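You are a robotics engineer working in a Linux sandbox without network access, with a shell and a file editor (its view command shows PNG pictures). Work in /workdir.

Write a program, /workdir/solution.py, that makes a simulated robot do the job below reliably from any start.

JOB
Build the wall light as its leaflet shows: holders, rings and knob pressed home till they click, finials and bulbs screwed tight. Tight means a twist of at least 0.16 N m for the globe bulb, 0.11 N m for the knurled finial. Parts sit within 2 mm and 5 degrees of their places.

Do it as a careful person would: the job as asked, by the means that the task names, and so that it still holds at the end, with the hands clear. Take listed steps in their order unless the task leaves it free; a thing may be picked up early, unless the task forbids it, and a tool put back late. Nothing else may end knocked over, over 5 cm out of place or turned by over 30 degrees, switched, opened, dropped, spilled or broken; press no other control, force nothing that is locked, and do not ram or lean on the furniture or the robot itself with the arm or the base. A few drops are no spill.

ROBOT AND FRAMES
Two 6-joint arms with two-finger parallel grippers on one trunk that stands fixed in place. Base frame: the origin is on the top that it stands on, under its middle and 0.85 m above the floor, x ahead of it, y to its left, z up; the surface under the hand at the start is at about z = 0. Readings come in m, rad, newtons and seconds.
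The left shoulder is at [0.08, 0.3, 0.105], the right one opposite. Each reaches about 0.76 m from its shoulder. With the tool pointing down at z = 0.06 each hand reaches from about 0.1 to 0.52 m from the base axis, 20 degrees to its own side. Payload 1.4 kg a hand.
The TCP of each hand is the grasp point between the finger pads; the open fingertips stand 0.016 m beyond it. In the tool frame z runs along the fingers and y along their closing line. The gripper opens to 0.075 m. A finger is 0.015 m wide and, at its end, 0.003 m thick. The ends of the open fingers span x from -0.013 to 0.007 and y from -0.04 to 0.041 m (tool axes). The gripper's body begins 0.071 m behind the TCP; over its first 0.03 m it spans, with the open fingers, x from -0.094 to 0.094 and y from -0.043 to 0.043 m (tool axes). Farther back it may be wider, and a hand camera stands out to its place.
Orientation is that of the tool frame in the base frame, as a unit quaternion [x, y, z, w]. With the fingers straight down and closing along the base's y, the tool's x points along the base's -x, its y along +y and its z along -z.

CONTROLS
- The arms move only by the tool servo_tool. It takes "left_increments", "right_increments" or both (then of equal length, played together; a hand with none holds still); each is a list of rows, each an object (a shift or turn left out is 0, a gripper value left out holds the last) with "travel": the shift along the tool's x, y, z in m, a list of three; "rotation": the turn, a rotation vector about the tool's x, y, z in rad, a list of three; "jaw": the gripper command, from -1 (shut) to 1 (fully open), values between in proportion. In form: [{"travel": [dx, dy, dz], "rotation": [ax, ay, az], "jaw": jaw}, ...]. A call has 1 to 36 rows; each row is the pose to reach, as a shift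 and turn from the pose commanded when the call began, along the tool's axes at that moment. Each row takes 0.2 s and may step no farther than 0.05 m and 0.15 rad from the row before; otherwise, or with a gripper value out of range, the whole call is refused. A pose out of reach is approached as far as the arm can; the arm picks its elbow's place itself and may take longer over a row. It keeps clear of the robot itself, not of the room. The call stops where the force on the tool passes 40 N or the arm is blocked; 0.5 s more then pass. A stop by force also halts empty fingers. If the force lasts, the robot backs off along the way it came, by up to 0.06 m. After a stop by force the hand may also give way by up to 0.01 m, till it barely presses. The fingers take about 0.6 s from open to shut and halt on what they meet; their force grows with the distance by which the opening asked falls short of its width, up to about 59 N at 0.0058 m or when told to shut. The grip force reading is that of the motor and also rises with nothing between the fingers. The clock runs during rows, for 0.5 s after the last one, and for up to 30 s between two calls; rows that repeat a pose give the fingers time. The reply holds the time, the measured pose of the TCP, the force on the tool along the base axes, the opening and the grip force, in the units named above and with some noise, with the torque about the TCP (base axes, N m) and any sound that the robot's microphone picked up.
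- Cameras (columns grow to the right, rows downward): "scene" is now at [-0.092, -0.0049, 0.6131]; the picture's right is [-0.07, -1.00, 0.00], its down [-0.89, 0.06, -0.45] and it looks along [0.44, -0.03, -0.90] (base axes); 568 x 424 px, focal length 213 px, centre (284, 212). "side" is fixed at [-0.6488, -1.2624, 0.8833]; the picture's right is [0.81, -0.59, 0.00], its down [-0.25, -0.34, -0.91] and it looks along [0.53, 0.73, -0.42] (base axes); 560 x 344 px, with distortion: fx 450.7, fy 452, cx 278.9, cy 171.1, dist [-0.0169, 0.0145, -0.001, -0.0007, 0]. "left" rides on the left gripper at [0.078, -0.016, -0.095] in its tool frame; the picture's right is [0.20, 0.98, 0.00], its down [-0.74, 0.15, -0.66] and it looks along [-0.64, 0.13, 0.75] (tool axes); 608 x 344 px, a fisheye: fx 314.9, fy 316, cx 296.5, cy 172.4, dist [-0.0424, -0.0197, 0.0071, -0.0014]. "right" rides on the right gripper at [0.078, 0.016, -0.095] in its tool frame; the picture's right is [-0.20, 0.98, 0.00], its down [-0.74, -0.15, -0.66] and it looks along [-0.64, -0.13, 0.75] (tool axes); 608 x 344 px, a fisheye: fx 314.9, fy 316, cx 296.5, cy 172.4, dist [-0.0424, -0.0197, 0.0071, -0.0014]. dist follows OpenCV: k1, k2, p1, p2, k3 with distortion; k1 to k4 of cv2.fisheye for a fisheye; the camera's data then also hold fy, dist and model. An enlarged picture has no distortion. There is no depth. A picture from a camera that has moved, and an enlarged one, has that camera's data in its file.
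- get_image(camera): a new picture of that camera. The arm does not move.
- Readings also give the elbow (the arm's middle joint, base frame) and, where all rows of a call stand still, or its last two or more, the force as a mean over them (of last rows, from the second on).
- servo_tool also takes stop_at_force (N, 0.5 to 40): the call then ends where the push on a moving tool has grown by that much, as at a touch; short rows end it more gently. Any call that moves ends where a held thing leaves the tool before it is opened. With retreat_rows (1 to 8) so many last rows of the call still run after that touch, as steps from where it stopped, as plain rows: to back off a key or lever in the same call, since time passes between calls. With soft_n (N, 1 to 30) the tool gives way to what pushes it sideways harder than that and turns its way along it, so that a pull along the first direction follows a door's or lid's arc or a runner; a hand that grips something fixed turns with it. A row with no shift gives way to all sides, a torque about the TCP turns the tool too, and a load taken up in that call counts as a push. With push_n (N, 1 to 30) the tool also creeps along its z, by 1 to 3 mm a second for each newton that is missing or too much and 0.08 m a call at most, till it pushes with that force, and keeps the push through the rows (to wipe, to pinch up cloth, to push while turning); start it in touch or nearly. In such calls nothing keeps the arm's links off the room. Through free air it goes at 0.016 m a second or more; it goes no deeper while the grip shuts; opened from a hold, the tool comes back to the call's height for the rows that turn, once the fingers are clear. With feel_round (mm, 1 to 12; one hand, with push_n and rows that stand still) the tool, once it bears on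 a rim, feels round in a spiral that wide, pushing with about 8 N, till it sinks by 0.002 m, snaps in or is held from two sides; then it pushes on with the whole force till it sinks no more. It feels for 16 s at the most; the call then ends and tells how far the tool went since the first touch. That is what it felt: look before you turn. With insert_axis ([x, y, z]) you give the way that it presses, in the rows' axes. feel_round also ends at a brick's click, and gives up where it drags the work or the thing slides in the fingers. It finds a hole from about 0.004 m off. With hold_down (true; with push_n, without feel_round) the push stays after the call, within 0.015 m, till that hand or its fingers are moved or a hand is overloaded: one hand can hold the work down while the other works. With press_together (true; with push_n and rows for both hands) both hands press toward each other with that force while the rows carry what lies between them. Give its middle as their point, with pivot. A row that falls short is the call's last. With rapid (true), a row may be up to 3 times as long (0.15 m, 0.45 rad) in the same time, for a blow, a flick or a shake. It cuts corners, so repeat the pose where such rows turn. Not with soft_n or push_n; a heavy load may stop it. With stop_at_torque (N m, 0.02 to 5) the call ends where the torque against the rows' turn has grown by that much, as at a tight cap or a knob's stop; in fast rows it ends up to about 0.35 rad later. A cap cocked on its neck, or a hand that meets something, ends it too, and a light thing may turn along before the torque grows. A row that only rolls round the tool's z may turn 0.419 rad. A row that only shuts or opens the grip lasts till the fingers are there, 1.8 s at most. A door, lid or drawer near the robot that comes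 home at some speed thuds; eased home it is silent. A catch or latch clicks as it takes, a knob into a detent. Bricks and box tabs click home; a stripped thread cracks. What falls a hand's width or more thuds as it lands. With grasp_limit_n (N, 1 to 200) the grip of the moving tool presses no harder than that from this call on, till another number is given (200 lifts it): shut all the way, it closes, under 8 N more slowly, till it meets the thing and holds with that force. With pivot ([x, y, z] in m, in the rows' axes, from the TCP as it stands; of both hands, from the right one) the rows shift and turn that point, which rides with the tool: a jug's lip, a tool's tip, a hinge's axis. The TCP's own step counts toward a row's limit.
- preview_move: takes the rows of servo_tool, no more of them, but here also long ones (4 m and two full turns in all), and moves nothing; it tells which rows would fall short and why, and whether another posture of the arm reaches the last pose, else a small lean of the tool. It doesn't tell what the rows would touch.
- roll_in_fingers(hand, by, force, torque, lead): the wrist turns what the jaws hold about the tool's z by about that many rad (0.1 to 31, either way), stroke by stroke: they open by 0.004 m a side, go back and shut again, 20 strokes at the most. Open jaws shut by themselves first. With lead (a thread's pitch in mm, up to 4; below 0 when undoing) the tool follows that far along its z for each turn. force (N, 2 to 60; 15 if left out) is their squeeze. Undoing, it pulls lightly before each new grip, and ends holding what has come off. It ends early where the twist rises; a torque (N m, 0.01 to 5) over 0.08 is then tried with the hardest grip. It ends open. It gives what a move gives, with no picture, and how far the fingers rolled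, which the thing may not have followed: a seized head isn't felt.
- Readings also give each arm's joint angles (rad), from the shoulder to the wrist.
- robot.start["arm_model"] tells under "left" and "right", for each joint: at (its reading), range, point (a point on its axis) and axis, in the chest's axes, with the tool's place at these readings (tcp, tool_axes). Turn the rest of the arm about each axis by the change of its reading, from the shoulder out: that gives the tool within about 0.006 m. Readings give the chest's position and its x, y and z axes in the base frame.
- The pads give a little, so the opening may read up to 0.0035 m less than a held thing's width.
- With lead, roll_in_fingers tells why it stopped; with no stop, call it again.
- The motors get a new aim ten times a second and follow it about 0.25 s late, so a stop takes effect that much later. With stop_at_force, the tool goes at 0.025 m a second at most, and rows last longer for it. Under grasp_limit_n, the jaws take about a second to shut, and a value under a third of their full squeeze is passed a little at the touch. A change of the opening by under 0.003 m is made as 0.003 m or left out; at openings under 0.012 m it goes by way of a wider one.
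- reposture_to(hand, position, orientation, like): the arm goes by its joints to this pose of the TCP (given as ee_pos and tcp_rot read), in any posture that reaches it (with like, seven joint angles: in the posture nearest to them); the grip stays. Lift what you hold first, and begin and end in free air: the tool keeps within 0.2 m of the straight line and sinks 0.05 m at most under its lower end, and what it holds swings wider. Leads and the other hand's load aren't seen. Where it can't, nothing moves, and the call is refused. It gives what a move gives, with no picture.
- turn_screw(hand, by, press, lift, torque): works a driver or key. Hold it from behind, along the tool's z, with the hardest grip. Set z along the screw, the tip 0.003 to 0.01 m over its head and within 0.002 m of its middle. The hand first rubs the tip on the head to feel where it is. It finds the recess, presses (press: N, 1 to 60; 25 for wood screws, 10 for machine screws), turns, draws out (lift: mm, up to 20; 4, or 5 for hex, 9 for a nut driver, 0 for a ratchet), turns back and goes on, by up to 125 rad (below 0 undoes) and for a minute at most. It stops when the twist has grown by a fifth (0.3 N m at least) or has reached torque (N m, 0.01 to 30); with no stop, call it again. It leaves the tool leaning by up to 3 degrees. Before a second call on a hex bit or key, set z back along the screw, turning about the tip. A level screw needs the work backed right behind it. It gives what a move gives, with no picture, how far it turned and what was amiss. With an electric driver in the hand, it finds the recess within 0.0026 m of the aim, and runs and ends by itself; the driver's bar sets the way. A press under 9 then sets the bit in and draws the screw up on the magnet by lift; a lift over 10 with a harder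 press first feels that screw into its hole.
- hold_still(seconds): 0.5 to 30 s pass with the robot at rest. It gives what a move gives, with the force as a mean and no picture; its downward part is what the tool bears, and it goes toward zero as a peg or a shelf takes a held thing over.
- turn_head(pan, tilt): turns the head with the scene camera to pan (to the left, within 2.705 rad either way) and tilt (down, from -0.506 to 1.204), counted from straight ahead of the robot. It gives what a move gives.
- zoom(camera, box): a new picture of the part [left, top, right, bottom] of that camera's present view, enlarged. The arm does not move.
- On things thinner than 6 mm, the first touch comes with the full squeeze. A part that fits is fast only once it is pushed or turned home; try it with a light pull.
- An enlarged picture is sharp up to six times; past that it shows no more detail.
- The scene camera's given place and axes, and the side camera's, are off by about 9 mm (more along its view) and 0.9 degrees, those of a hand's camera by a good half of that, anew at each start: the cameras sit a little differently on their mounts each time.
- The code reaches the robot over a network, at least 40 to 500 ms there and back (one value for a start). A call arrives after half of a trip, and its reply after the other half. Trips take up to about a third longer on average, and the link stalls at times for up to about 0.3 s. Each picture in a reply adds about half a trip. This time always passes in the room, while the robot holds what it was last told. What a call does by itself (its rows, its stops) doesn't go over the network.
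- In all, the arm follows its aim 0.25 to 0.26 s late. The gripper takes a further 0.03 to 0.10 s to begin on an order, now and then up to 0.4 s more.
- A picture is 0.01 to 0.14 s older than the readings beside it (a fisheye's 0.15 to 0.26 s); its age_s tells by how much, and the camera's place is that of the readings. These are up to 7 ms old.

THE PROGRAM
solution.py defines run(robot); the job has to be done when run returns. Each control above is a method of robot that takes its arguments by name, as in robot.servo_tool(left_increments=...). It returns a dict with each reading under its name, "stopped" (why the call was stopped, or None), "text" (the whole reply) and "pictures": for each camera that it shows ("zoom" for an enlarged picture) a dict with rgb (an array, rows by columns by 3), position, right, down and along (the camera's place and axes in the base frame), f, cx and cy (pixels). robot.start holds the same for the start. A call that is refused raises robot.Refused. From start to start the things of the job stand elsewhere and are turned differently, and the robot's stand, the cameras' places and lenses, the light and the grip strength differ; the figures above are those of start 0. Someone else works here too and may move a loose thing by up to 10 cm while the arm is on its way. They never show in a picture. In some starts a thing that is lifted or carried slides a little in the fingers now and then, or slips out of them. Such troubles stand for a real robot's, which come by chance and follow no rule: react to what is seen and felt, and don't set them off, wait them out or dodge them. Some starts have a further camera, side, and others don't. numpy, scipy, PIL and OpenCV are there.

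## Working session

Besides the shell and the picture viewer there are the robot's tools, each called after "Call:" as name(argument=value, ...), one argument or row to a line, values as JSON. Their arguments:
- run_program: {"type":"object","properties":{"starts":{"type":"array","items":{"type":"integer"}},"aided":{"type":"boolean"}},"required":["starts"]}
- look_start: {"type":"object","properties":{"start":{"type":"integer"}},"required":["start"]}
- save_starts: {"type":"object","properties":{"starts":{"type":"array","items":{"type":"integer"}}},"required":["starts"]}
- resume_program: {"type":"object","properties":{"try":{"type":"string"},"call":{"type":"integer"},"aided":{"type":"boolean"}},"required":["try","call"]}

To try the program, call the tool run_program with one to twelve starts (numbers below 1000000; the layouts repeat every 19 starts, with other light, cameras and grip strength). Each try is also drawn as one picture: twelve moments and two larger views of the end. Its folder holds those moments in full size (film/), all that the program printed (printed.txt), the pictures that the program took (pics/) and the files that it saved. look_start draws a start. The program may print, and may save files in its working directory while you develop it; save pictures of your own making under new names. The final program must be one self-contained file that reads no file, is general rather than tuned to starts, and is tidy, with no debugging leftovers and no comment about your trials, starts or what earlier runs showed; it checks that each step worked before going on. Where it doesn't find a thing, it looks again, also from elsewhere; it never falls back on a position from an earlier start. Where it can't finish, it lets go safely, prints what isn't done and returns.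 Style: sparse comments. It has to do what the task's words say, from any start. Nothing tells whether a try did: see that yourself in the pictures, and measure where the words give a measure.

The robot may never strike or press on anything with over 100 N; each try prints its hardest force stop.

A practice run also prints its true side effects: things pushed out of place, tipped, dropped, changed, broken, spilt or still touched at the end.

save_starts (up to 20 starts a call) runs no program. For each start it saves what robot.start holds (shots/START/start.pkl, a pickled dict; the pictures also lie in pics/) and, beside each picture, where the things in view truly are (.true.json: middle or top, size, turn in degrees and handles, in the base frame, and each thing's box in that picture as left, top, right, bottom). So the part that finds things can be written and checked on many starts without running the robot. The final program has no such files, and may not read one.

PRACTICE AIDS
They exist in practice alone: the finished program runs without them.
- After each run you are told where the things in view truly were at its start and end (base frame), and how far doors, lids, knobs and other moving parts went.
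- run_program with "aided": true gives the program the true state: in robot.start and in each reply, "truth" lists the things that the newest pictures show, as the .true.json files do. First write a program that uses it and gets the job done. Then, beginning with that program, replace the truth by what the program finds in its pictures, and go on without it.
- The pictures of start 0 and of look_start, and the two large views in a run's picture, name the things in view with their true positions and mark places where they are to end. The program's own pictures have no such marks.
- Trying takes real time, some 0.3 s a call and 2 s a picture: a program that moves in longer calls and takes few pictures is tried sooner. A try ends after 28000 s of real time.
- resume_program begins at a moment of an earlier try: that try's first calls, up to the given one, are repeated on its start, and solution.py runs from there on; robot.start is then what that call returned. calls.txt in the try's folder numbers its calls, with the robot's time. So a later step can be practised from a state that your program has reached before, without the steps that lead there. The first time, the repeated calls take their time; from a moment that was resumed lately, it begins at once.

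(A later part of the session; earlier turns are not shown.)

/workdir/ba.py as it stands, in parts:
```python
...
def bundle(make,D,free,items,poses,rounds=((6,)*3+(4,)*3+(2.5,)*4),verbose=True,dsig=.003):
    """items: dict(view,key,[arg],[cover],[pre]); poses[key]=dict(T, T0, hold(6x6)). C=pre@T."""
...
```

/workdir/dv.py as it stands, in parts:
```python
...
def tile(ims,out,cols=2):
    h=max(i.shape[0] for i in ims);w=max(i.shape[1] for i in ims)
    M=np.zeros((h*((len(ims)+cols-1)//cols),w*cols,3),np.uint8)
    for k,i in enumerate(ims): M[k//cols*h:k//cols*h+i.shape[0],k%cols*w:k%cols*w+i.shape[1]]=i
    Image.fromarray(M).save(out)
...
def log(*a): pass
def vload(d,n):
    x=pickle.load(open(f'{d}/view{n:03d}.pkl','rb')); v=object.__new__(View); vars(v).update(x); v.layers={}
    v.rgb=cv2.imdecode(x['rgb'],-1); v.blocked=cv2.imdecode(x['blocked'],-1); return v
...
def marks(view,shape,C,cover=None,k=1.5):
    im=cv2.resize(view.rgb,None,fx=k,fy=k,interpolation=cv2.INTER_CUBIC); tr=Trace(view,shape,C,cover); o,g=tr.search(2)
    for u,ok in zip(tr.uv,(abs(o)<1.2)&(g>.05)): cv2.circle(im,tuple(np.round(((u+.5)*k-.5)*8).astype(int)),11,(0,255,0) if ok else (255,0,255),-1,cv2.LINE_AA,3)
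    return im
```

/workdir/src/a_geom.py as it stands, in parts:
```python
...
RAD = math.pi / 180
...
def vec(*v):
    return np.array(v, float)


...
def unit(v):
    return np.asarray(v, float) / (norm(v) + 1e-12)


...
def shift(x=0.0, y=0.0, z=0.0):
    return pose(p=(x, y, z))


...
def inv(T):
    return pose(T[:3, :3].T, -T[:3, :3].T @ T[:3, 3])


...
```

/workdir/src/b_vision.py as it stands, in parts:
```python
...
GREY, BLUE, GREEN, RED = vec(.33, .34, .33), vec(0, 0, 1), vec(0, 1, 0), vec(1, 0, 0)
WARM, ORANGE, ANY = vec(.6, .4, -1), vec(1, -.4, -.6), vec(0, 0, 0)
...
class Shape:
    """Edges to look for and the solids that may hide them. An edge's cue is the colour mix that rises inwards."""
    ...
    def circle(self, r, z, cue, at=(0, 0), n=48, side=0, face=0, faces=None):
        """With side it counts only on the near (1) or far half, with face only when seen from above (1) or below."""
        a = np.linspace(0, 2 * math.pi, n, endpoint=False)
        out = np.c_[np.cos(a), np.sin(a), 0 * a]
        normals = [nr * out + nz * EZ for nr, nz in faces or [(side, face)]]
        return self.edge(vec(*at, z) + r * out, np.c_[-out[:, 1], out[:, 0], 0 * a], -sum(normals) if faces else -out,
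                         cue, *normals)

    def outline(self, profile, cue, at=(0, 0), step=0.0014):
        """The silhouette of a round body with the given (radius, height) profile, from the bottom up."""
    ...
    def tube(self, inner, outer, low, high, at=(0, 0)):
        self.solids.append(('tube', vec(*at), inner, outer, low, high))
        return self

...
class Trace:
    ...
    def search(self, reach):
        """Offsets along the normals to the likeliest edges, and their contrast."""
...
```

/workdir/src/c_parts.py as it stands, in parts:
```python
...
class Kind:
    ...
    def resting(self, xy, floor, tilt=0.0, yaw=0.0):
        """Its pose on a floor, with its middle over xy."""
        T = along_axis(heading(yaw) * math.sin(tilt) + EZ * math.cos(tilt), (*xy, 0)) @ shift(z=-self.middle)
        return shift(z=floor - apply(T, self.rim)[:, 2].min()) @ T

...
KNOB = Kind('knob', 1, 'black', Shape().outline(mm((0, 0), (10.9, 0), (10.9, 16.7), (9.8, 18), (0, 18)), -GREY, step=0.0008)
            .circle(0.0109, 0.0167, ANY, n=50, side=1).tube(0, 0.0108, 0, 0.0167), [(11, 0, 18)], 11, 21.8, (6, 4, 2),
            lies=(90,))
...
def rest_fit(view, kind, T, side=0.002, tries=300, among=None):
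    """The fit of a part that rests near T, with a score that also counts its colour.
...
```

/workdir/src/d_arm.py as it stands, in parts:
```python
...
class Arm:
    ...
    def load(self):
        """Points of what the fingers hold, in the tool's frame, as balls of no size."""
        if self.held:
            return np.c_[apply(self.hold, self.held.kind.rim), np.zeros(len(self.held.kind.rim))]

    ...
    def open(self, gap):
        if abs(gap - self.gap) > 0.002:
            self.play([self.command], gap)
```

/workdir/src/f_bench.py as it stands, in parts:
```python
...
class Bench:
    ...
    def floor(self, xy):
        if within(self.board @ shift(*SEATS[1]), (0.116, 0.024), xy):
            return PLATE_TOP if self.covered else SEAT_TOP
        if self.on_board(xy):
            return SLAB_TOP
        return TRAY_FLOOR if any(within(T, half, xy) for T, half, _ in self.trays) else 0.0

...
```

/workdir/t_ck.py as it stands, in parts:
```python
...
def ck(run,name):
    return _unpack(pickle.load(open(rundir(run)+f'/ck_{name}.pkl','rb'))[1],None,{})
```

View /workdir/tmp/a.png

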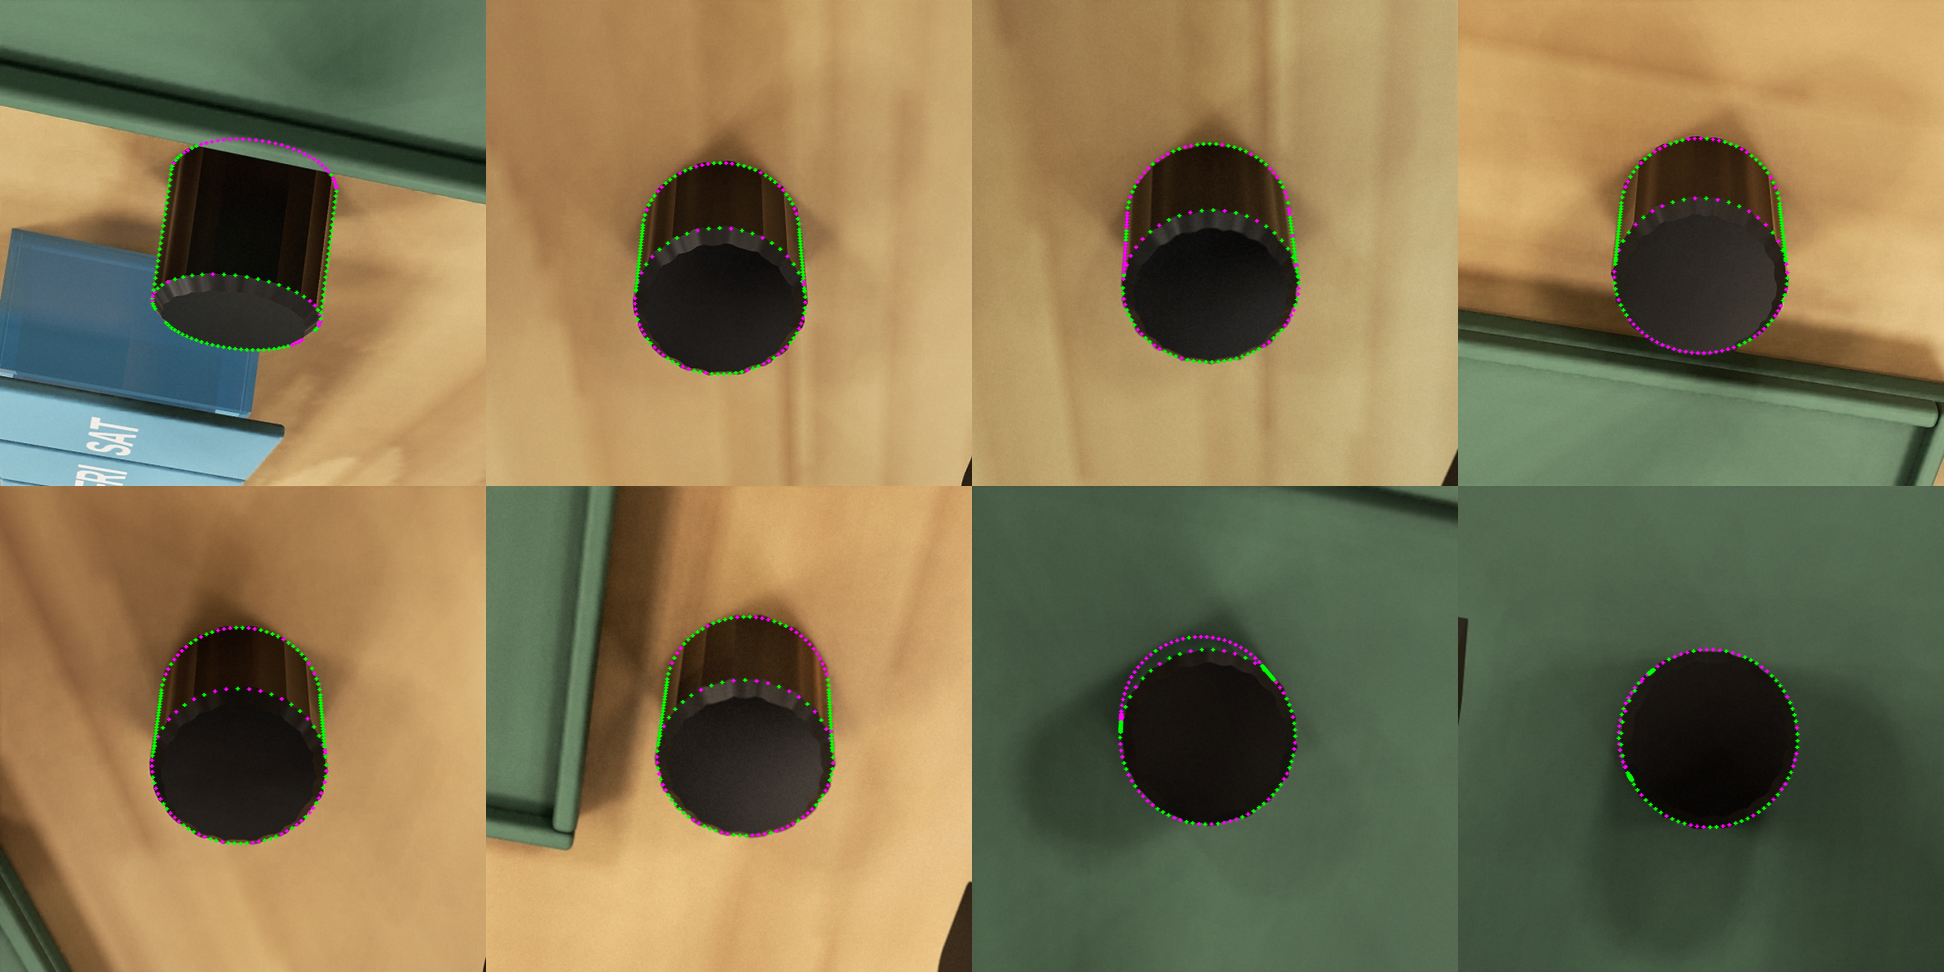

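```bash
cd /workdir; for s in 70 71 72 73 75 76 77 78 79 80 81; do echo "== $s"; awk '/checkpoint bulb2/{f=1} f' runs/042_start$s/log.txt | grep -E "plan knob|held knob|probe|gripped|DONE" | head -9 | cut -c1-230; done
```

```text
== 70
1156 2583.4 246.5 plan knob left direct cost 0.63 [142.68 632.9    7.54] lean 0 0.00 0.038 0.63 0.038 [288.88 237.54  31.5 ] 0.001
1163 2601.3 247.0 gripped 0.021 29.0 [-0.24  0.6  -0.23]
1166 2607.3 247.9 held knob
1168 2610.5 248.7 held knob 0.93 [-0.34  0.06 -0.61 -2.54  7.52  0.01] 0.97 [-0.39  0.09 -0.61  0.66 26.48  0.  ]
1170 2613.8 249.6 held knob
1174 2621.2 250.7 probe [-0.21  0.2  15.28] [-0.36  0.68  1.72] 12.0 [ 0.6 -1.4  3.6]
1184 2637.3 252.5 DONE knob (0.0, -0.033) True
== 71
 957 2441.5 223.5 plan knob left direct cost 0.62 [ 64.31 629.36  10.29] lean 0 0.00 0.038 0.62 0.038 [325.46 222.85  31.5 ] 0.001
 963 2459.8 224.0 gripped 0.0208 26.3 [-0.09 -0.09 -0.87]
 966 2466.8 224.9 held knob
 968 2470.7 225.6 held knob 0.95 [ 0.15  0.09 -0.44  2.52  7.43  0.01] 0.99 [ 0.23  0.07 -0.61  2.86 22.39  0.01]
 970 2474.5 226.2 held knob
 976 2485.4 227.3 probe [ 0.44  0.4  15.12] [0.03 0.65 1.56] 12.0 [ 0.2 -0.6  2.8]
 988 2510.2 229.6 DONE knob (0.0, -0.033) True
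== 72
 903 2105.2 207.1 plan knob left direct cost 1.36 [169.07 326.04   8.71] lean 0 0.64 0.038 0.58 0.038 [299.69  23.55  31.5 ] 0.001
 906 2118.5 212.9 plan knob left direct cost 1.41 [169.07 326.04   8.71] lean 0 0.68 0.038 0.58 0.038 [299.69  23.55  31.5 ] 0.001
 907 2118.5 217.6 plan knob left direct cost 1.52 [169.07 326.04   8.71] lean -6 0.67 0.038 0.59 0.038 [299.69  23.55  31.5 ] 0.001
 908 2118.5 223.1 plan knob left direct cost 1.60 [169.07 326.04   8.71] lean -12 0.79 0.038 0.45 0.038 [299.69  23.55  31.5 ] 0.001
 917 2146.8 223.7 gripped 0.0209 26.4 [ 0.39 -0.78  0.02]
 920 2155.3 224.8 held knob 0.99 [-0.94  0.01 -1.53  3.38 -0.28  0.71] 0.99 [-0.82 -0.03 -1.71  3.71 -1.62  0.78]
 926 2164.9 225.8 probe [ 0.28 -0.13 13.13] [-0.57 -1.37  3.78] 12.0 [0.3 1.  1.1]
 934 2178.1 226.7 DONE knob (0.0, -0.033) True
== 73
 845 2138.8 182.2 plan knob left direct cost 2.91 [232.49 683.26  14.02] lean -24 0.27 0.038 1.92 0.026 [315.52 304.72  31.5 ] 0.001
 854 2167.9 183.1 gripped 0.0207 26.5 [ 1.01  1.1  -0.76]
 857 2180.4 189.2 held knob 0.63 [ 0.81  0.26 -0.36  1.69 -2.24  0.75] 0.79 [ -0.29   0.36   0.55   1.41 -70.42   0.63]
 862 2190.2 190.0 probe [-0.36 -0.04 15.58] [-1.29  1.44  8.77] 12.0 [-3.4 -1.7 10.1]
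 866 2204.0 190.1 probe [ 0.82 -0.25 15.35] [ 0.56 -0.71  8.65] 12.0 [-2.1 -1.6  9.5]
 872 2220.3 190.2 probe [-0.4   0.58 14.03] [0.1  0.82 7.76] 12.0 [-0.8 -3.8  8.4]
 876 2233.9 190.2 probe [-0.87  0.99 14.56] [-0.65 -1.42  2.02] 12.0 [2.8 0.8 1.6]
 888 2271.3 191.7 DONE knob (0.0, -0.033) True
== 75
 950 2252.9 229.7 plan knob left direct cost 0.67 [226.12 635.61  14.79] lean 0 0.01 0.038 0.66 0.038 [272.02 346.3   31.5 ] 0.001
 959 2272.1 230.3 gripped 0.021 27.5 [-0.56 -0.64 -2.6 ]
 962 2277.5 231.2 held knob
 964 2283.4 231.9 held knob 0.99 [-1.79 -0.1  -1.48 -1.59 14.66  0.01] 1.00 [-1.81 -0.07 -1.45 -1.6  22.95  0.  ]
 966 2289.6 232.9 held knob
 970 2297.2 233.9 probe [-0.34 -0.23 13.72] [-1.1   0.85  2.2 ] 12.0 [1.6 0.9 1.1]
 982 2321.2 236.1 DONE knob (0.0, -0.033) True
== 76
 985 2199.6 263.9 plan knob left direct cost 0.81 [161.44 189.44   8.89] lean -18 0.12 0.038 0.38 0.032 [315.63 -12.89  31.5 ] 0.001
 995 2226.8 264.5 gripped 0.0209 29.4 [-0.24 -0.13 -1.08]
 998 2231.7 265.2 held knob 0.58 [ 0.19  0.17 -1.33  1.92 -1.48  0.63] 0.63 [ 2.6   0.06 -3.99 -0.06 72.77 -0.01]
1004 2240.7 266.2 probe [ 0.28 -0.76 14.83] [-0.69  1.06 -0.32] 12.0 [-0.2 -0.2  3.5]
1012 2255.3 267.6 DONE knob (0.0, -0.033) True
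== 77
1025 2213.8 263.2 plan knob left direct cost 1.49 [239.99 728.21   7.1 ] lean 6 0.33 0.038 1.05 0.038 [309.75 242.46  31.5 ] 0.001
1031 2228.8 264.0 gripped 0.021 26.2 [ 0.09 -0.34 -2.58]
1034 2236.9 265.0 held knob
1036 2239.8 265.9 held knob 0.89 [ 1.5   0.06 -5.13  2.53 12.68 -0.25] 0.98 [ 1.74 -0.04 -5.48  1.04 25.61 -0.11]
1038 2243.1 266.7 held knob
1044 2251.4 267.9 probe [ 0.82 -0.05 14.85] [-0.32 -0.86  1.29] 12.0 [ 0.2 -0.4  3.2]
1055 2269.3 270.2 DONE knob (0.0, -0.033) True
== 78
1088 2341.0 228.7 plan knob left direct cost 2.02 [118.18 327.83   9.04] lean -24 1.20 0.028 0.26 0.038 [250.08  81.15  31.5 ] 0.001
1089 2341.0 234.0 plan knob left direct cost 2.56 [118.18 327.83   9.04] lean -36 1.38 0.038 0.40 0.038 [250.08  81.15  31.5 ] 0.001
1090 2341.0 240.8 plan knob left direct cost 2.71 [118.18 327.83   9.04] lean -36 1.53 0.028 0.40 0.038 [250.08  81.15  31.5 ] 0.001
1091 2341.0 248.4 plan knob left direct cost 2.48 [118.18 327.83   9.04] lean -30 1.49 0.038 0.32 0.038 [250.08  81.15  31.5 ] -0.002
1092 2341.0 257.9 plan knob left direct cost 2.78 [118.18 327.83   9.04] lean -18 1.97 0.038 0.19 0.038 [250.08  81.15  31.5 ] -0.002
1093 2341.0 266.2 plan knob left direct cost 3.05 [118.18 327.83   9.04] lean -36 2.02 0.032 0.40 0.038 [250.08  81.15  31.5 ] -0.002
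1094 2341.0 273.7 plan knob left direct cost 3.10 [118.18 327.83   9.04] lean -36 1.93 0.038 0.40 0.038 [250.08  81.15  31.5 ] -0.002
1095 2341.0 280.2 plan knob left direct cost 3.17 [118.18 327.83   9.04] lean -36 2.00 0.038 0.40 0.038 [250.08  81.15  31.5 ] -0.002
1096 2341.0 287.6 plan knob left direct cost 3.22 [118.18 327.83   9.04] lean -24 2.26 0.028 0.24 0.038 [250.08  81.15  31.5 ] -0.002
== 79
1078 2678.1 248.5 plan knob left direct cost 0.59 [129.69 637.05   7.73] lean 0 0.00 0.038 0.59 0.038 [285.02 265.42  31.5 ] 0.001
1085 2695.6 249.1 gripped 0.0211 27.6 [-0.29 -0.79 -1.48]
1088 2704.1 249.9 held knob
1090 2707.8 250.5 held knob 0.99 [-0.47  0.08 -2.11  1.04  1.37  0.  ] 0.97 [-0.2   0.03 -2.42  1.55  5.43  0.  ]
1092 2711.7 251.2 held knob
1098 2722.7 252.3 probe [ 0.26  0.56 14.61] [-0.2  -0.33  0.96] 12.0 [0.8 1.6 4.1]
1110 2746.9 254.7 DONE knob (0.0, -0.033) True
== 80
1005 2375.5 241.4 plan knob left direct cost 0.72 [180.89 689.07   7.22] lean 0 0.12 0.038 0.60 0.038 [314.3  326.65  31.5 ] 0.001
1013 2394.2 245.4 plan knob left direct cost 1.06 [180.61 688.61   8.97] lean 0 0.16 0.038 0.60 0.038 [314.3  326.65  31.5 ] 0.001
1023 2414.7 249.5 plan knob left direct cost 1.33 [179.69 689.28   7.81] lean 0 0.14 0.038 0.60 0.038 [314.3  326.65  31.5 ] 0.001
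1031 2433.1 250.6 gripped 0.021 25.7 [ 0.12 -0.3  -1.83]
1034 2439.1 251.6 held knob
1036 2442.6 252.3 held knob 0.94 [-0.53  0.19 -3.54 -0.72  4.11  0.  ] 1.00 [-0.47  0.16 -3.69 -0.34 18.69 -0.01]
1038 2446.0 253.1 held knob
1042 2453.6 254.0 probe [-0.36  0.34 13.89] [-0.33  0.51  1.89] 12.0 [-0.1 -0.3  1.5]
1052 2470.4 256.3 DONE knob (0.0, -0.033) True
== 81
 899 2528.9 267.8 plan knob left direct cost 2.16 [113.84 612.54   9.94] lean 36 0.30 0.038 0.94 0.038 [311.19 199.4   31.5 ] 0.001
 907 2558.0 268.8 gripped 0.0207 28.7 [-0.87  0.49 -1.44]
 911 2566.5 270.2 held knob 0.80 [  0.36  -0.45  -2.84  -1.87 -15.47   1.34] 0.85 [ 1.15 -0.78 -4.1   2.65  4.6  -1.91]
 917 2578.7 271.1 probe [ 0.48  0.42 15.2 ] [ 4.09 -0.66 11.1 ] 12.0 [-0.8  1.7  8.5]
 922 2588.3 271.1 probe [ 0.84 -0.28 15.41] [ 3.6  -0.95  9.98] 12.0 [-0.4  0.5  8.2]
 928 2605.7 271.2 probe [ 1.06  0.33 15.39] [ 2.27 -1.23  5.99] 12.0 [-0.9 -1.4  6.2]
 935 2624.6 271.3 probe [-2.08  1.09 14.58] [ 2.24 -1.6   6.2 ] 12.0 [-1.8  1.   4.4]
 939 2640.1 271.4 probe [-0.68 -0.55 15.29] [ 2.13 -1.62  5.98] 12.0 [0.8 0.9 3.8]
 943 2655.0 271.5 probe [ 0.27 -0.64 15.54] [ 2.38 -2.15  6.01] 12.0 [ 0.5 -1.3  6.9]
```

```bash
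cd /workdir; cat ba.py; cat t_ck.py; cat dv.py | head -60; awk '/checkpoint bulb2/{f=1} f' runs/042_start81/log.txt | head -14 | cut -c1-200; grep -h gripped runs/042_start7[0-3]/log.txt | awk '{print $5}' | sort | uniq -c
```

```text
exec(open('dv.py').read())
def bundle(make,D,free,items,poses,rounds=((6,)*3+(4,)*3+(2.5,)*4),verbose=True,dsig=.003):
    """items: dict(view,key,[arg],[cover],[pre]); poses[key]=dict(T, T0, hold(6x6)). C=pre@T."""
    from scipy.spatial import cKDTree
    D=dict(D); D0=dict(D); keys=list(poses); n=len(free); N=n+6*len(keys)
    for reach in rounds:
        H=np.zeros((N,N)); b=np.zeros(N); qs=[]; cache={}
        H[:n,:n]+=np.eye(n)/dsig**2; b[:n]+=np.array([D0[k]-D[k] for k in free])/dsig**2
        for it in items:
            a=it.get('arg',())
            if a not in cache: cache[a]=(make(D,*a),[make({**D,k:D[k]+2e-6},*a) for k in free])
            base,pert=cache[a]
            v=it['view']; C=it['C']=it.get('pre',np.eye(4))@poses[it['key']]['T']; tr=Trace(v,base,C,it.get('cover'))
            if len(tr.points)<10: continue
            o,g=tr.search(reach); J=tr.slopes(C); eye=inv(C)[:3,3]; K=[]
            for s in pert:
                sol=s.solids; s.solids=[]; pts=s.edges(eye)[0]; s.solids=sol
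                dist,j=cKDTree(pts).query(tr.points); dp=(pts[j]-tr.points)/2e-6; dp[dist>2e-5]=0
                K.append((J[:,:3]*dp).sum(1))
            A=np.c_[np.array(K).reshape(n,len(o)).T,J]; k=keys.index(it['key']); idx=np.r_[:n,n+6*k:n+6*k+6]
            w=np.clip((g-.03)/.1,0,1)/(1+(o/(.35*reach))**2)**2*0.3
            H[np.ix_(idx,idx)]+=A.T@(A*w[:,None]); b[idx]+=A.T@(w*o)
            it['q']=np.mean((abs(o)<1.2)&(g>.05)); qs.append(it['q'])
        for k,key in enumerate(keys):
            p=poses[key]; s=slice(n+6*k,n+6*k+6); hold=p.get('hold',np.diag([1e2]*3+[1]*3)); H[s,s]+=hold
            if 'T0' in p: b[s]-=hold@untwist(inv(p['T0'])@p['T'])
        d=np.linalg.solve(H,b)
        for k,x in zip(free,d): D[k]+=x
        for k,key in enumerate(keys): poses[key]['T']=poses[key]['T']@twist(d[n+6*k:n+6*k+6])
    sd=dict(zip(free,np.sqrt(np.diag(np.linalg.inv(H)))))
    if verbose: print('q %.2f'%np.mean(qs),' '.join('%s=%.2f%s'%(k,D[k]*1000,'(%.2f)'%(sd[k]*1e3) if k in sd else '') for k in D))
    return D
exec(open('/workdir/dv.py').read())
_src=open('/workdir/dev_tail.py').read()
import types
class _Robot: pass
_KINDS = {k.name: k for k in (PLATE, *ROUND_KINDS)}
_CLASSES = {c.__name__: c for c in list(globals().values()) if isinstance(c, type) and c.__module__ == Arm.__module__}
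exec(_src[_src.index('def _unpack'):_src.index('def checkpoint')])
def ck(run,name):
    return _unpack(pickle.load(open(rundir(run)+f'/ck_{name}.pkl','rb'))[1],None,{})
# offline helpers
import glob,pickle,sys,os,time
for _f in sorted(glob.glob('/workdir/src/[a-z]_*.py')): exec(open(_f).read())
from PIL import Image
np.set_printoptions(precision=4,suppress=True,linewidth=200)
def recs(d,tag=None):
    out=[pickle.load(open(f,'rb')) for f in sorted(glob.glob(d+'/rec*.pkl'))]
    return [p for p in out if tag is None or p['tag']==tag]
def draw(view,shape,C,k=2,img=None,col=(0,255,255)):
    im=cv2.resize(view.rgb,None,fx=k,fy=k,interpolation=cv2.INTER_CUBIC) if img is None else img
    for u in Trace(view,shape,C).uv: cv2.circle(im,tuple(np.round(((u+.5)*k-.5)*8).astype(int)),7,col,-1,cv2.LINE_AA,3)
    return im
def tile(ims,out,cols=2):
    h=max(i.shape[0] for i in ims);w=max(i.shape[1] for i in ims)
    M=np.zeros((h*((len(ims)+cols-1)//cols),w*cols,3),np.uint8)
    for k,i in enumerate(ims): M[k//cols*h:k//cols*h+i.shape[0],k%cols*w:k%cols*w+i.shape[1]]=i
    Image.fromarray(M).save(out)
def gn(view,shape,C,sched=(10,6,4,3,2,2),prior=None):
    for reach in sched:
        tr=Trace(view,shape,C); o,g=tr.search(reach); J=tr.slopes(C); w0=np.clip(g/0.1,0,1)*(g>0.03); d=np.zeros(6)
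        for it in range(4):
            w=w0/(1+((o-J@d)/(reach*0.35))**2)
            d=np.linalg.solve(J.T@(J*w[:,None])+np.diag([1e3]*3+[30]*3),J.T@(w*o))
        C=C@twist(d)
    return C,np.mean((np.abs(o-J@d)<1)&(g>0.03))
import json
def truth_of(s):
    th={}
    for f in glob.glob(f'/workdir/shots/{s%19}/pics/*.true.json'):
        for t in json.load(open(f))['things']: th[(t['name'],tuple(t['centre']))]=t
    return list(th.values())
def log(*a): pass
def vload(d,n):
    x=pickle.load(open(f'{d}/view{n:03d}.pkl','rb')); v=object.__new__(View); vars(v).update(x); v.layers={}
    v.rgb=cv2.imdecode(x['rgb'],-1); v.blocked=cv2.imdecode(x['blocked'],-1); return v
def vall(d): return [vload(d,int(f[-7:-4])) for f in sorted(glob.glob(d+'/view*.pkl'))]
def shown(v,k=1.0):
    im=v.rgb.copy(); im[v.blocked>0]=im[v.blocked>0]*.6+np.array((100,0,0))
    cv2.putText(im,'%d %s c%d'%(v.n,v.cam,v.call),(4,20),0,.7,(255,255,0),2)
    return cv2.resize(im,None,fx=k,fy=k,interpolation=cv2.INTER_AREA)
def rundir(a):
    a=str(a); return a if '/' in a else sorted(glob.glob(f'/workdir/runs/{int(a.split(":")[0]):03d}_*'+(f'start{a.split(":")[1]}' if ':' in a else '')))[0]
def marks(view,shape,C,cover=None,k=1.5):
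    im=cv2.resize(view.rgb,None,fx=k,fy=k,interpolation=cv2.INTER_CUBIC); tr=Trace(view,shape,C,cover); o,g=tr.search(2)
    for u,ok in zip(tr.uv,(abs(o)<1.2)&(g>.05)): cv2.circle(im,tuple(np.round(((u+.5)*k-.5)*8).astype(int)),11,(0,255,0) if ok else (255,0,255),-1,cv2.LINE_AA,3)
    return im
 899 2528.9 261.7 == checkpoint bulb2 call 899
 899 2528.9 267.8 plan knob left direct cost 2.16 [113.84 612.54   9.94] lean 36 0.30 0.038 0.94 0.038 [311.19 199.4   31.5 ] 0.001
 903 2548.7 268.8 refind knob [np.float64(0.7), np.float64(0.8)] [-0.29 -1.59  2.1 ] [0. 0. 1.] True
 906 2555.7 268.8 at part None [-0.2   0.38 -0.26] [0.  0.9 2.2]
 907 2558.0 268.8 gripped 0.0207 28.7 [-0.87  0.49 -1.44]
 911 2566.5 270.2 held knob 0.80 [  0.36  -0.45  -2.84  -1.87 -15.47   1.34] 0.85 [ 1.15 -0.78 -4.1   2.65  4.6  -1.91]
 912 2566.5 271.0 board 0.71 689 [-2.12 -0.97  0.88 -4.3   1.93  2.85]
 917 2578.7 271.1 probe [ 0.48  0.42 15.2 ] [ 4.09 -0.66 11.1 ] 12.0 [-0.8  1.7  8.5]
 922 2588.3 271.1 probe [ 0.84 -0.28 15.41] [ 3.6  -0.95  9.98] 12.0 [-0.4  0.5  8.2]
 923 2596.4 271.2 wiggle [ 5.  -1.5] [4.41 0.27 8.99] [-1.5 -0.8  7.3]
 928 2605.7 271.2 probe [ 1.06  0.33 15.39] [ 2.27 -1.23  5.99] 12.0 [-0.9 -1.4  6.2]
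 930 2615.2 271.3 wiggle [ 5.  -1.5] [ 1.86 -1.3   6.14] [-3.1  2.2  6.8]
 935 2624.6 271.3 probe [-2.08  1.09 14.58] [ 2.24 -1.6   6.2 ] 12.0 [-1.8  1.   4.4]
 936 2632.8 271.4 wiggle [ 5.  -1.5] [1.96 0.38 5.9 ] [-0.7 -2.   6.1]
      1 0.0165
      5 0.0166
      7 0.0168
      1 0.017
      1 0.0207
      1 0.0208
      1 0.0209
      1 0.021
      1 0.0228
      6 0.0238
      4 0.0239
      6 0.024
      5 0.0241
      3 0.0242
      1 0.0244
      1 0.0314
      1 0.0322
      4 0.0323
      3 0.0324
      3 0.0329
      1 0.033
      1 0.0416
      2 0.0418
      3 0.0419
      1 0.0424
      2 0.0429
      3 0.043
      1 0.0464
      4 0.0465
      2 0.0466
      3 0.0467
      3 0.0468
      2 0.0469
      1 0.0504
      1 0.0555
      4 0.0557
      2 0.0558
      1 0.0559
      5 0.0568
      2 0.0569
      1 0.057
```

```bash
cd /workdir; cat > t_k5.py <<'E'
exec(open('/workdir/t_ck.py').read()); exec(open('ba.py').read().split('\n',1)[1])
import re
def make(D):
    s=Shape().outline(np.array([(0,0),(D['r0'],0),(D['r0'],D['h1']),(D['r2'],D['h']),(0,D['h'])]),-GREY,step=.0008).circle(D['r0'],D['h1'],ANY,n=50,side=1).tube(0,.0105,0,.0167)
    s.turned=[(np.array([(D['r'],0),(D['r'],.0167)]),-GREY,vec(0,0,0),.0008)]
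    return s
run='runs/042_start81'; job=ck(run,'bulb2'); b=job.bench
views={pickle.load(open(f,'rb'))['call']:int(f[-7:-4]) for f in glob.glob(run+'/view*.pkl')}
v=vload(run,views[903]); w=vload(run,views[911])
f=rest_fit(v,KNOB,KNOB.resting((.1136,.611),0),.003,1500)
print(f.T[:3,3],f.quality, inv(f.C)[:3,3])
def g(v): 
    return np.clip(255*(v.rgb/255.)**.6,0,255).astype(np.uint8)
tile([cv2.resize(g(v),None,fx=1.5,fy=1.5),cv2.resize(g(w),None,fx=1.5,fy=1.5),marks(v,KNOB.shape,f.C)],'tmp/a.png',2)
E
python3 t_k5.py
```

```text
[0.1136 0.6107 0.0031] 0.8289473684210527 [ 0.0162 -0.1219  0.0889]
```

View /workdir/tmp/a.png

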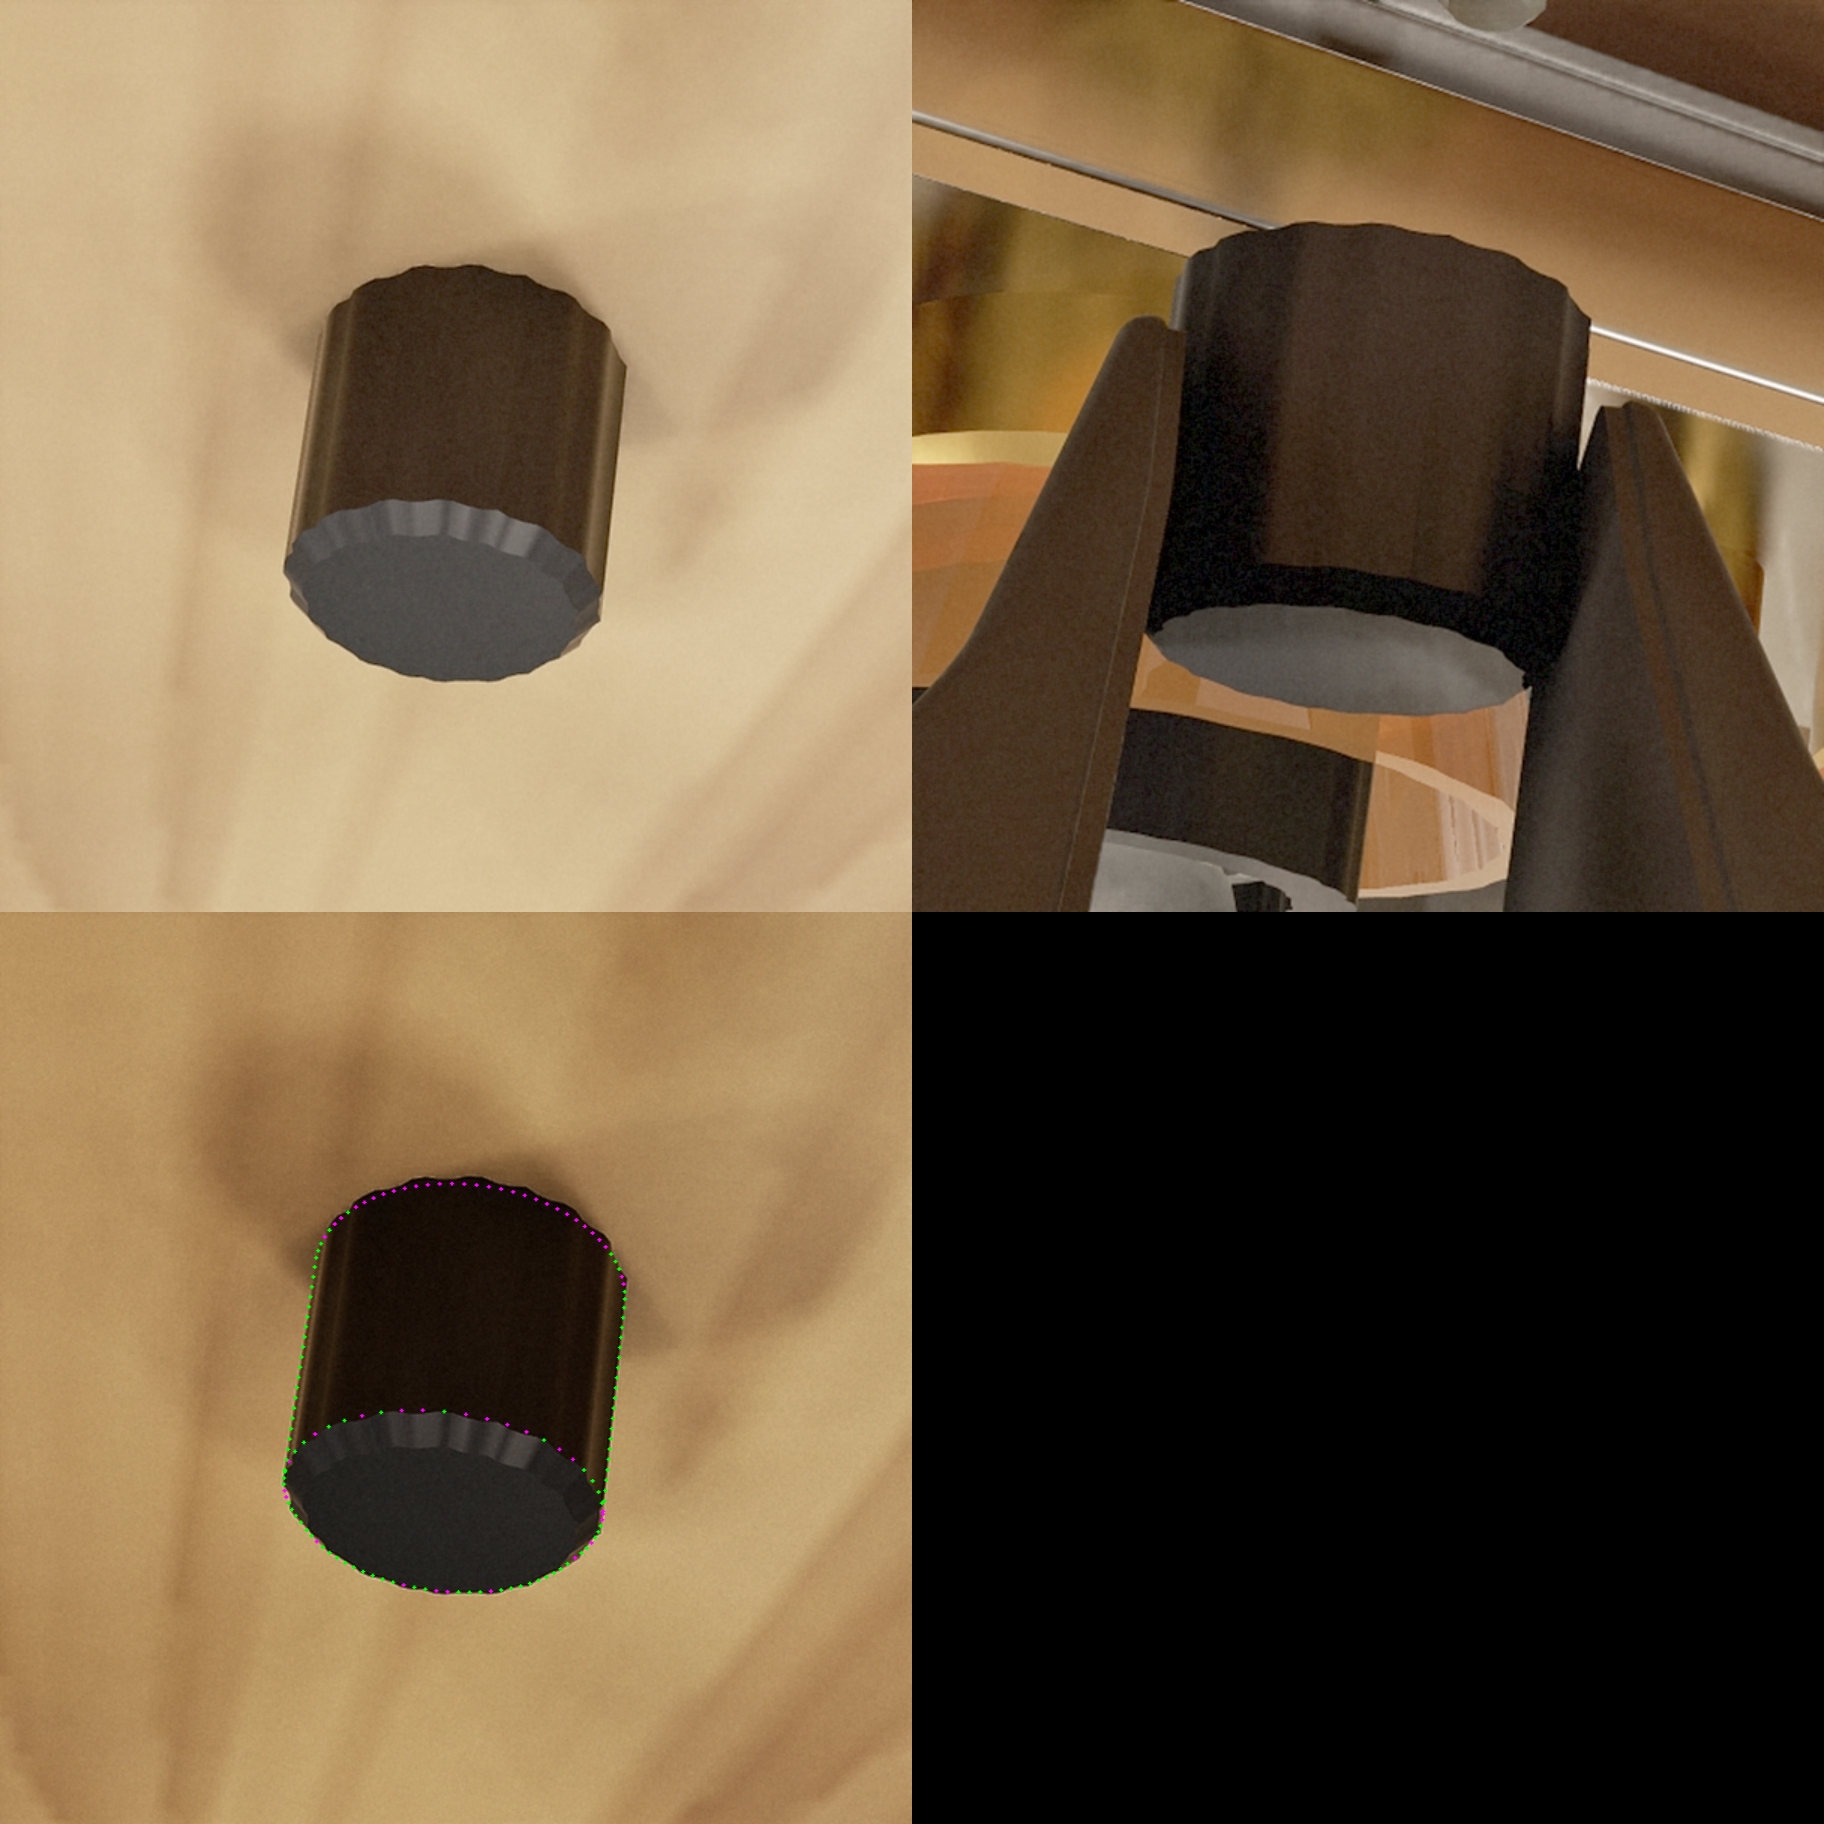

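```bash
cd /workdir; cat > t_k6.py <<'E'
exec(open('/workdir/t_ck.py').read()); exec(open('ba.py').read().split('\n',1)[1])
import re
def make(D):
    s=Shape().outline(np.array([(0,0),(D['r0'],0),(D['r0'],D['h1']),(D['r2'],D['h']),(0,D['h'])]),-GREY,step=.0008).circle(D['r0'],D['h1'],ANY,n=80,side=1).circle(D['r2'],D['h'],ANY,n=70,side=1).tube(0,.0105,0,.0167)
    s.turned=[(np.array([(D['r'],0),(D['r'],.0167)]),-GREY,vec(0,0,0),.0008)]
    return s
items=[];poses={}
for run in sorted(glob.glob('runs/042_*')+glob.glob('runs/037_*')+glob.glob('runs/040_*')):
    if not os.path.exists(run+'/ck_bulb2.pkl'): continue
    job=ck(run,'bulb2'); b=job.bench; lines=open(run+'/log.txt').read().splitlines()
    views={pickle.load(open(f,'rb'))['call']:int(f[-7:-4]) for f in glob.glob(run+'/view*.pkl')}
    for l in lines:
        if ' plan knob' in l and 'no plan' not in l: c=np.array([float(x) for x in re.search(r'\[([^\]]*)\]',l).group(1).split()])/1e3
        if 'refind knob' in l and int(l.split()[0]) in views:
            v=vload(run,views[int(l.split()[0])]); fl=b.floor(c[:2]); f=rest_fit(v,KNOB,KNOB.resting(c[:2],fl),.003,1500)
            if f and f.quality>.6:
                eye=inv(f.C)[:3,3]; el=math.asin(unit(eye)[2])/RAD
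                if el<66:
                    key=run+l[:5]; items.append(dict(view=v,key=key,fl=fl,el=el)); poses[key]=dict(T=f.C,T0=inv(v.T)@shift(z=fl-f.T[2,3])@f.T,hold=np.diag(vec(.01,.01,.01,.006,.006,.001)**-2))
            break
D=bundle(make,dict(r=.01095,r0=.0108,h1=.0174,r2=.0095,h=.0188),['r0','h1','r2','h'],items,poses,rounds=(6,6,6,5,5,4,4,4))
for it in items: print(it['key'],round(it['el']),round(((it['view'].T@it['C'])[2,3]-it['fl'])*1e3,1),round(it['q'],2))
low=[it for it in items if it['el']<50]
D=bundle(make,D,['r0','h1','r2','h'],low,{it['key']:poses[it['key']] for it in low},rounds=(5,5,4,4,4))
E
python3 t_k6.py
```

```text
q 0.64 r=10.95 r0=10.87(0.01) h1=17.40(0.05) r2=9.38(0.02) h=18.95(0.05)
runs/037_start581150  28 -0.3 0.71
runs/037_start601006  61 1.0 0.7
runs/037_start611019  64 -1.4 0.47
runs/037_start621064  30 2.5 0.87
runs/037_start631277  63 -0.1 0.59
runs/037_start641043  62 0.1 0.56
runs/037_start691098  61 0.8 0.61
runs/042_start701158  62 0.3 0.62
runs/042_start71 959  62 1.5 0.62
runs/042_start75 952  62 -1.0 0.69
runs/042_start771027  57 -3.2 0.52
runs/042_start781152  62 1.0 0.64
runs/042_start791080  63 0.3 0.62
runs/042_start801007  62 0.2 0.56
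runs/042_start81 903  36 2.1 0.83
q 0.81 r=10.95 r0=10.92(0.03) h1=17.43(0.06) r2=9.40(0.05) h=18.96(0.06)
```

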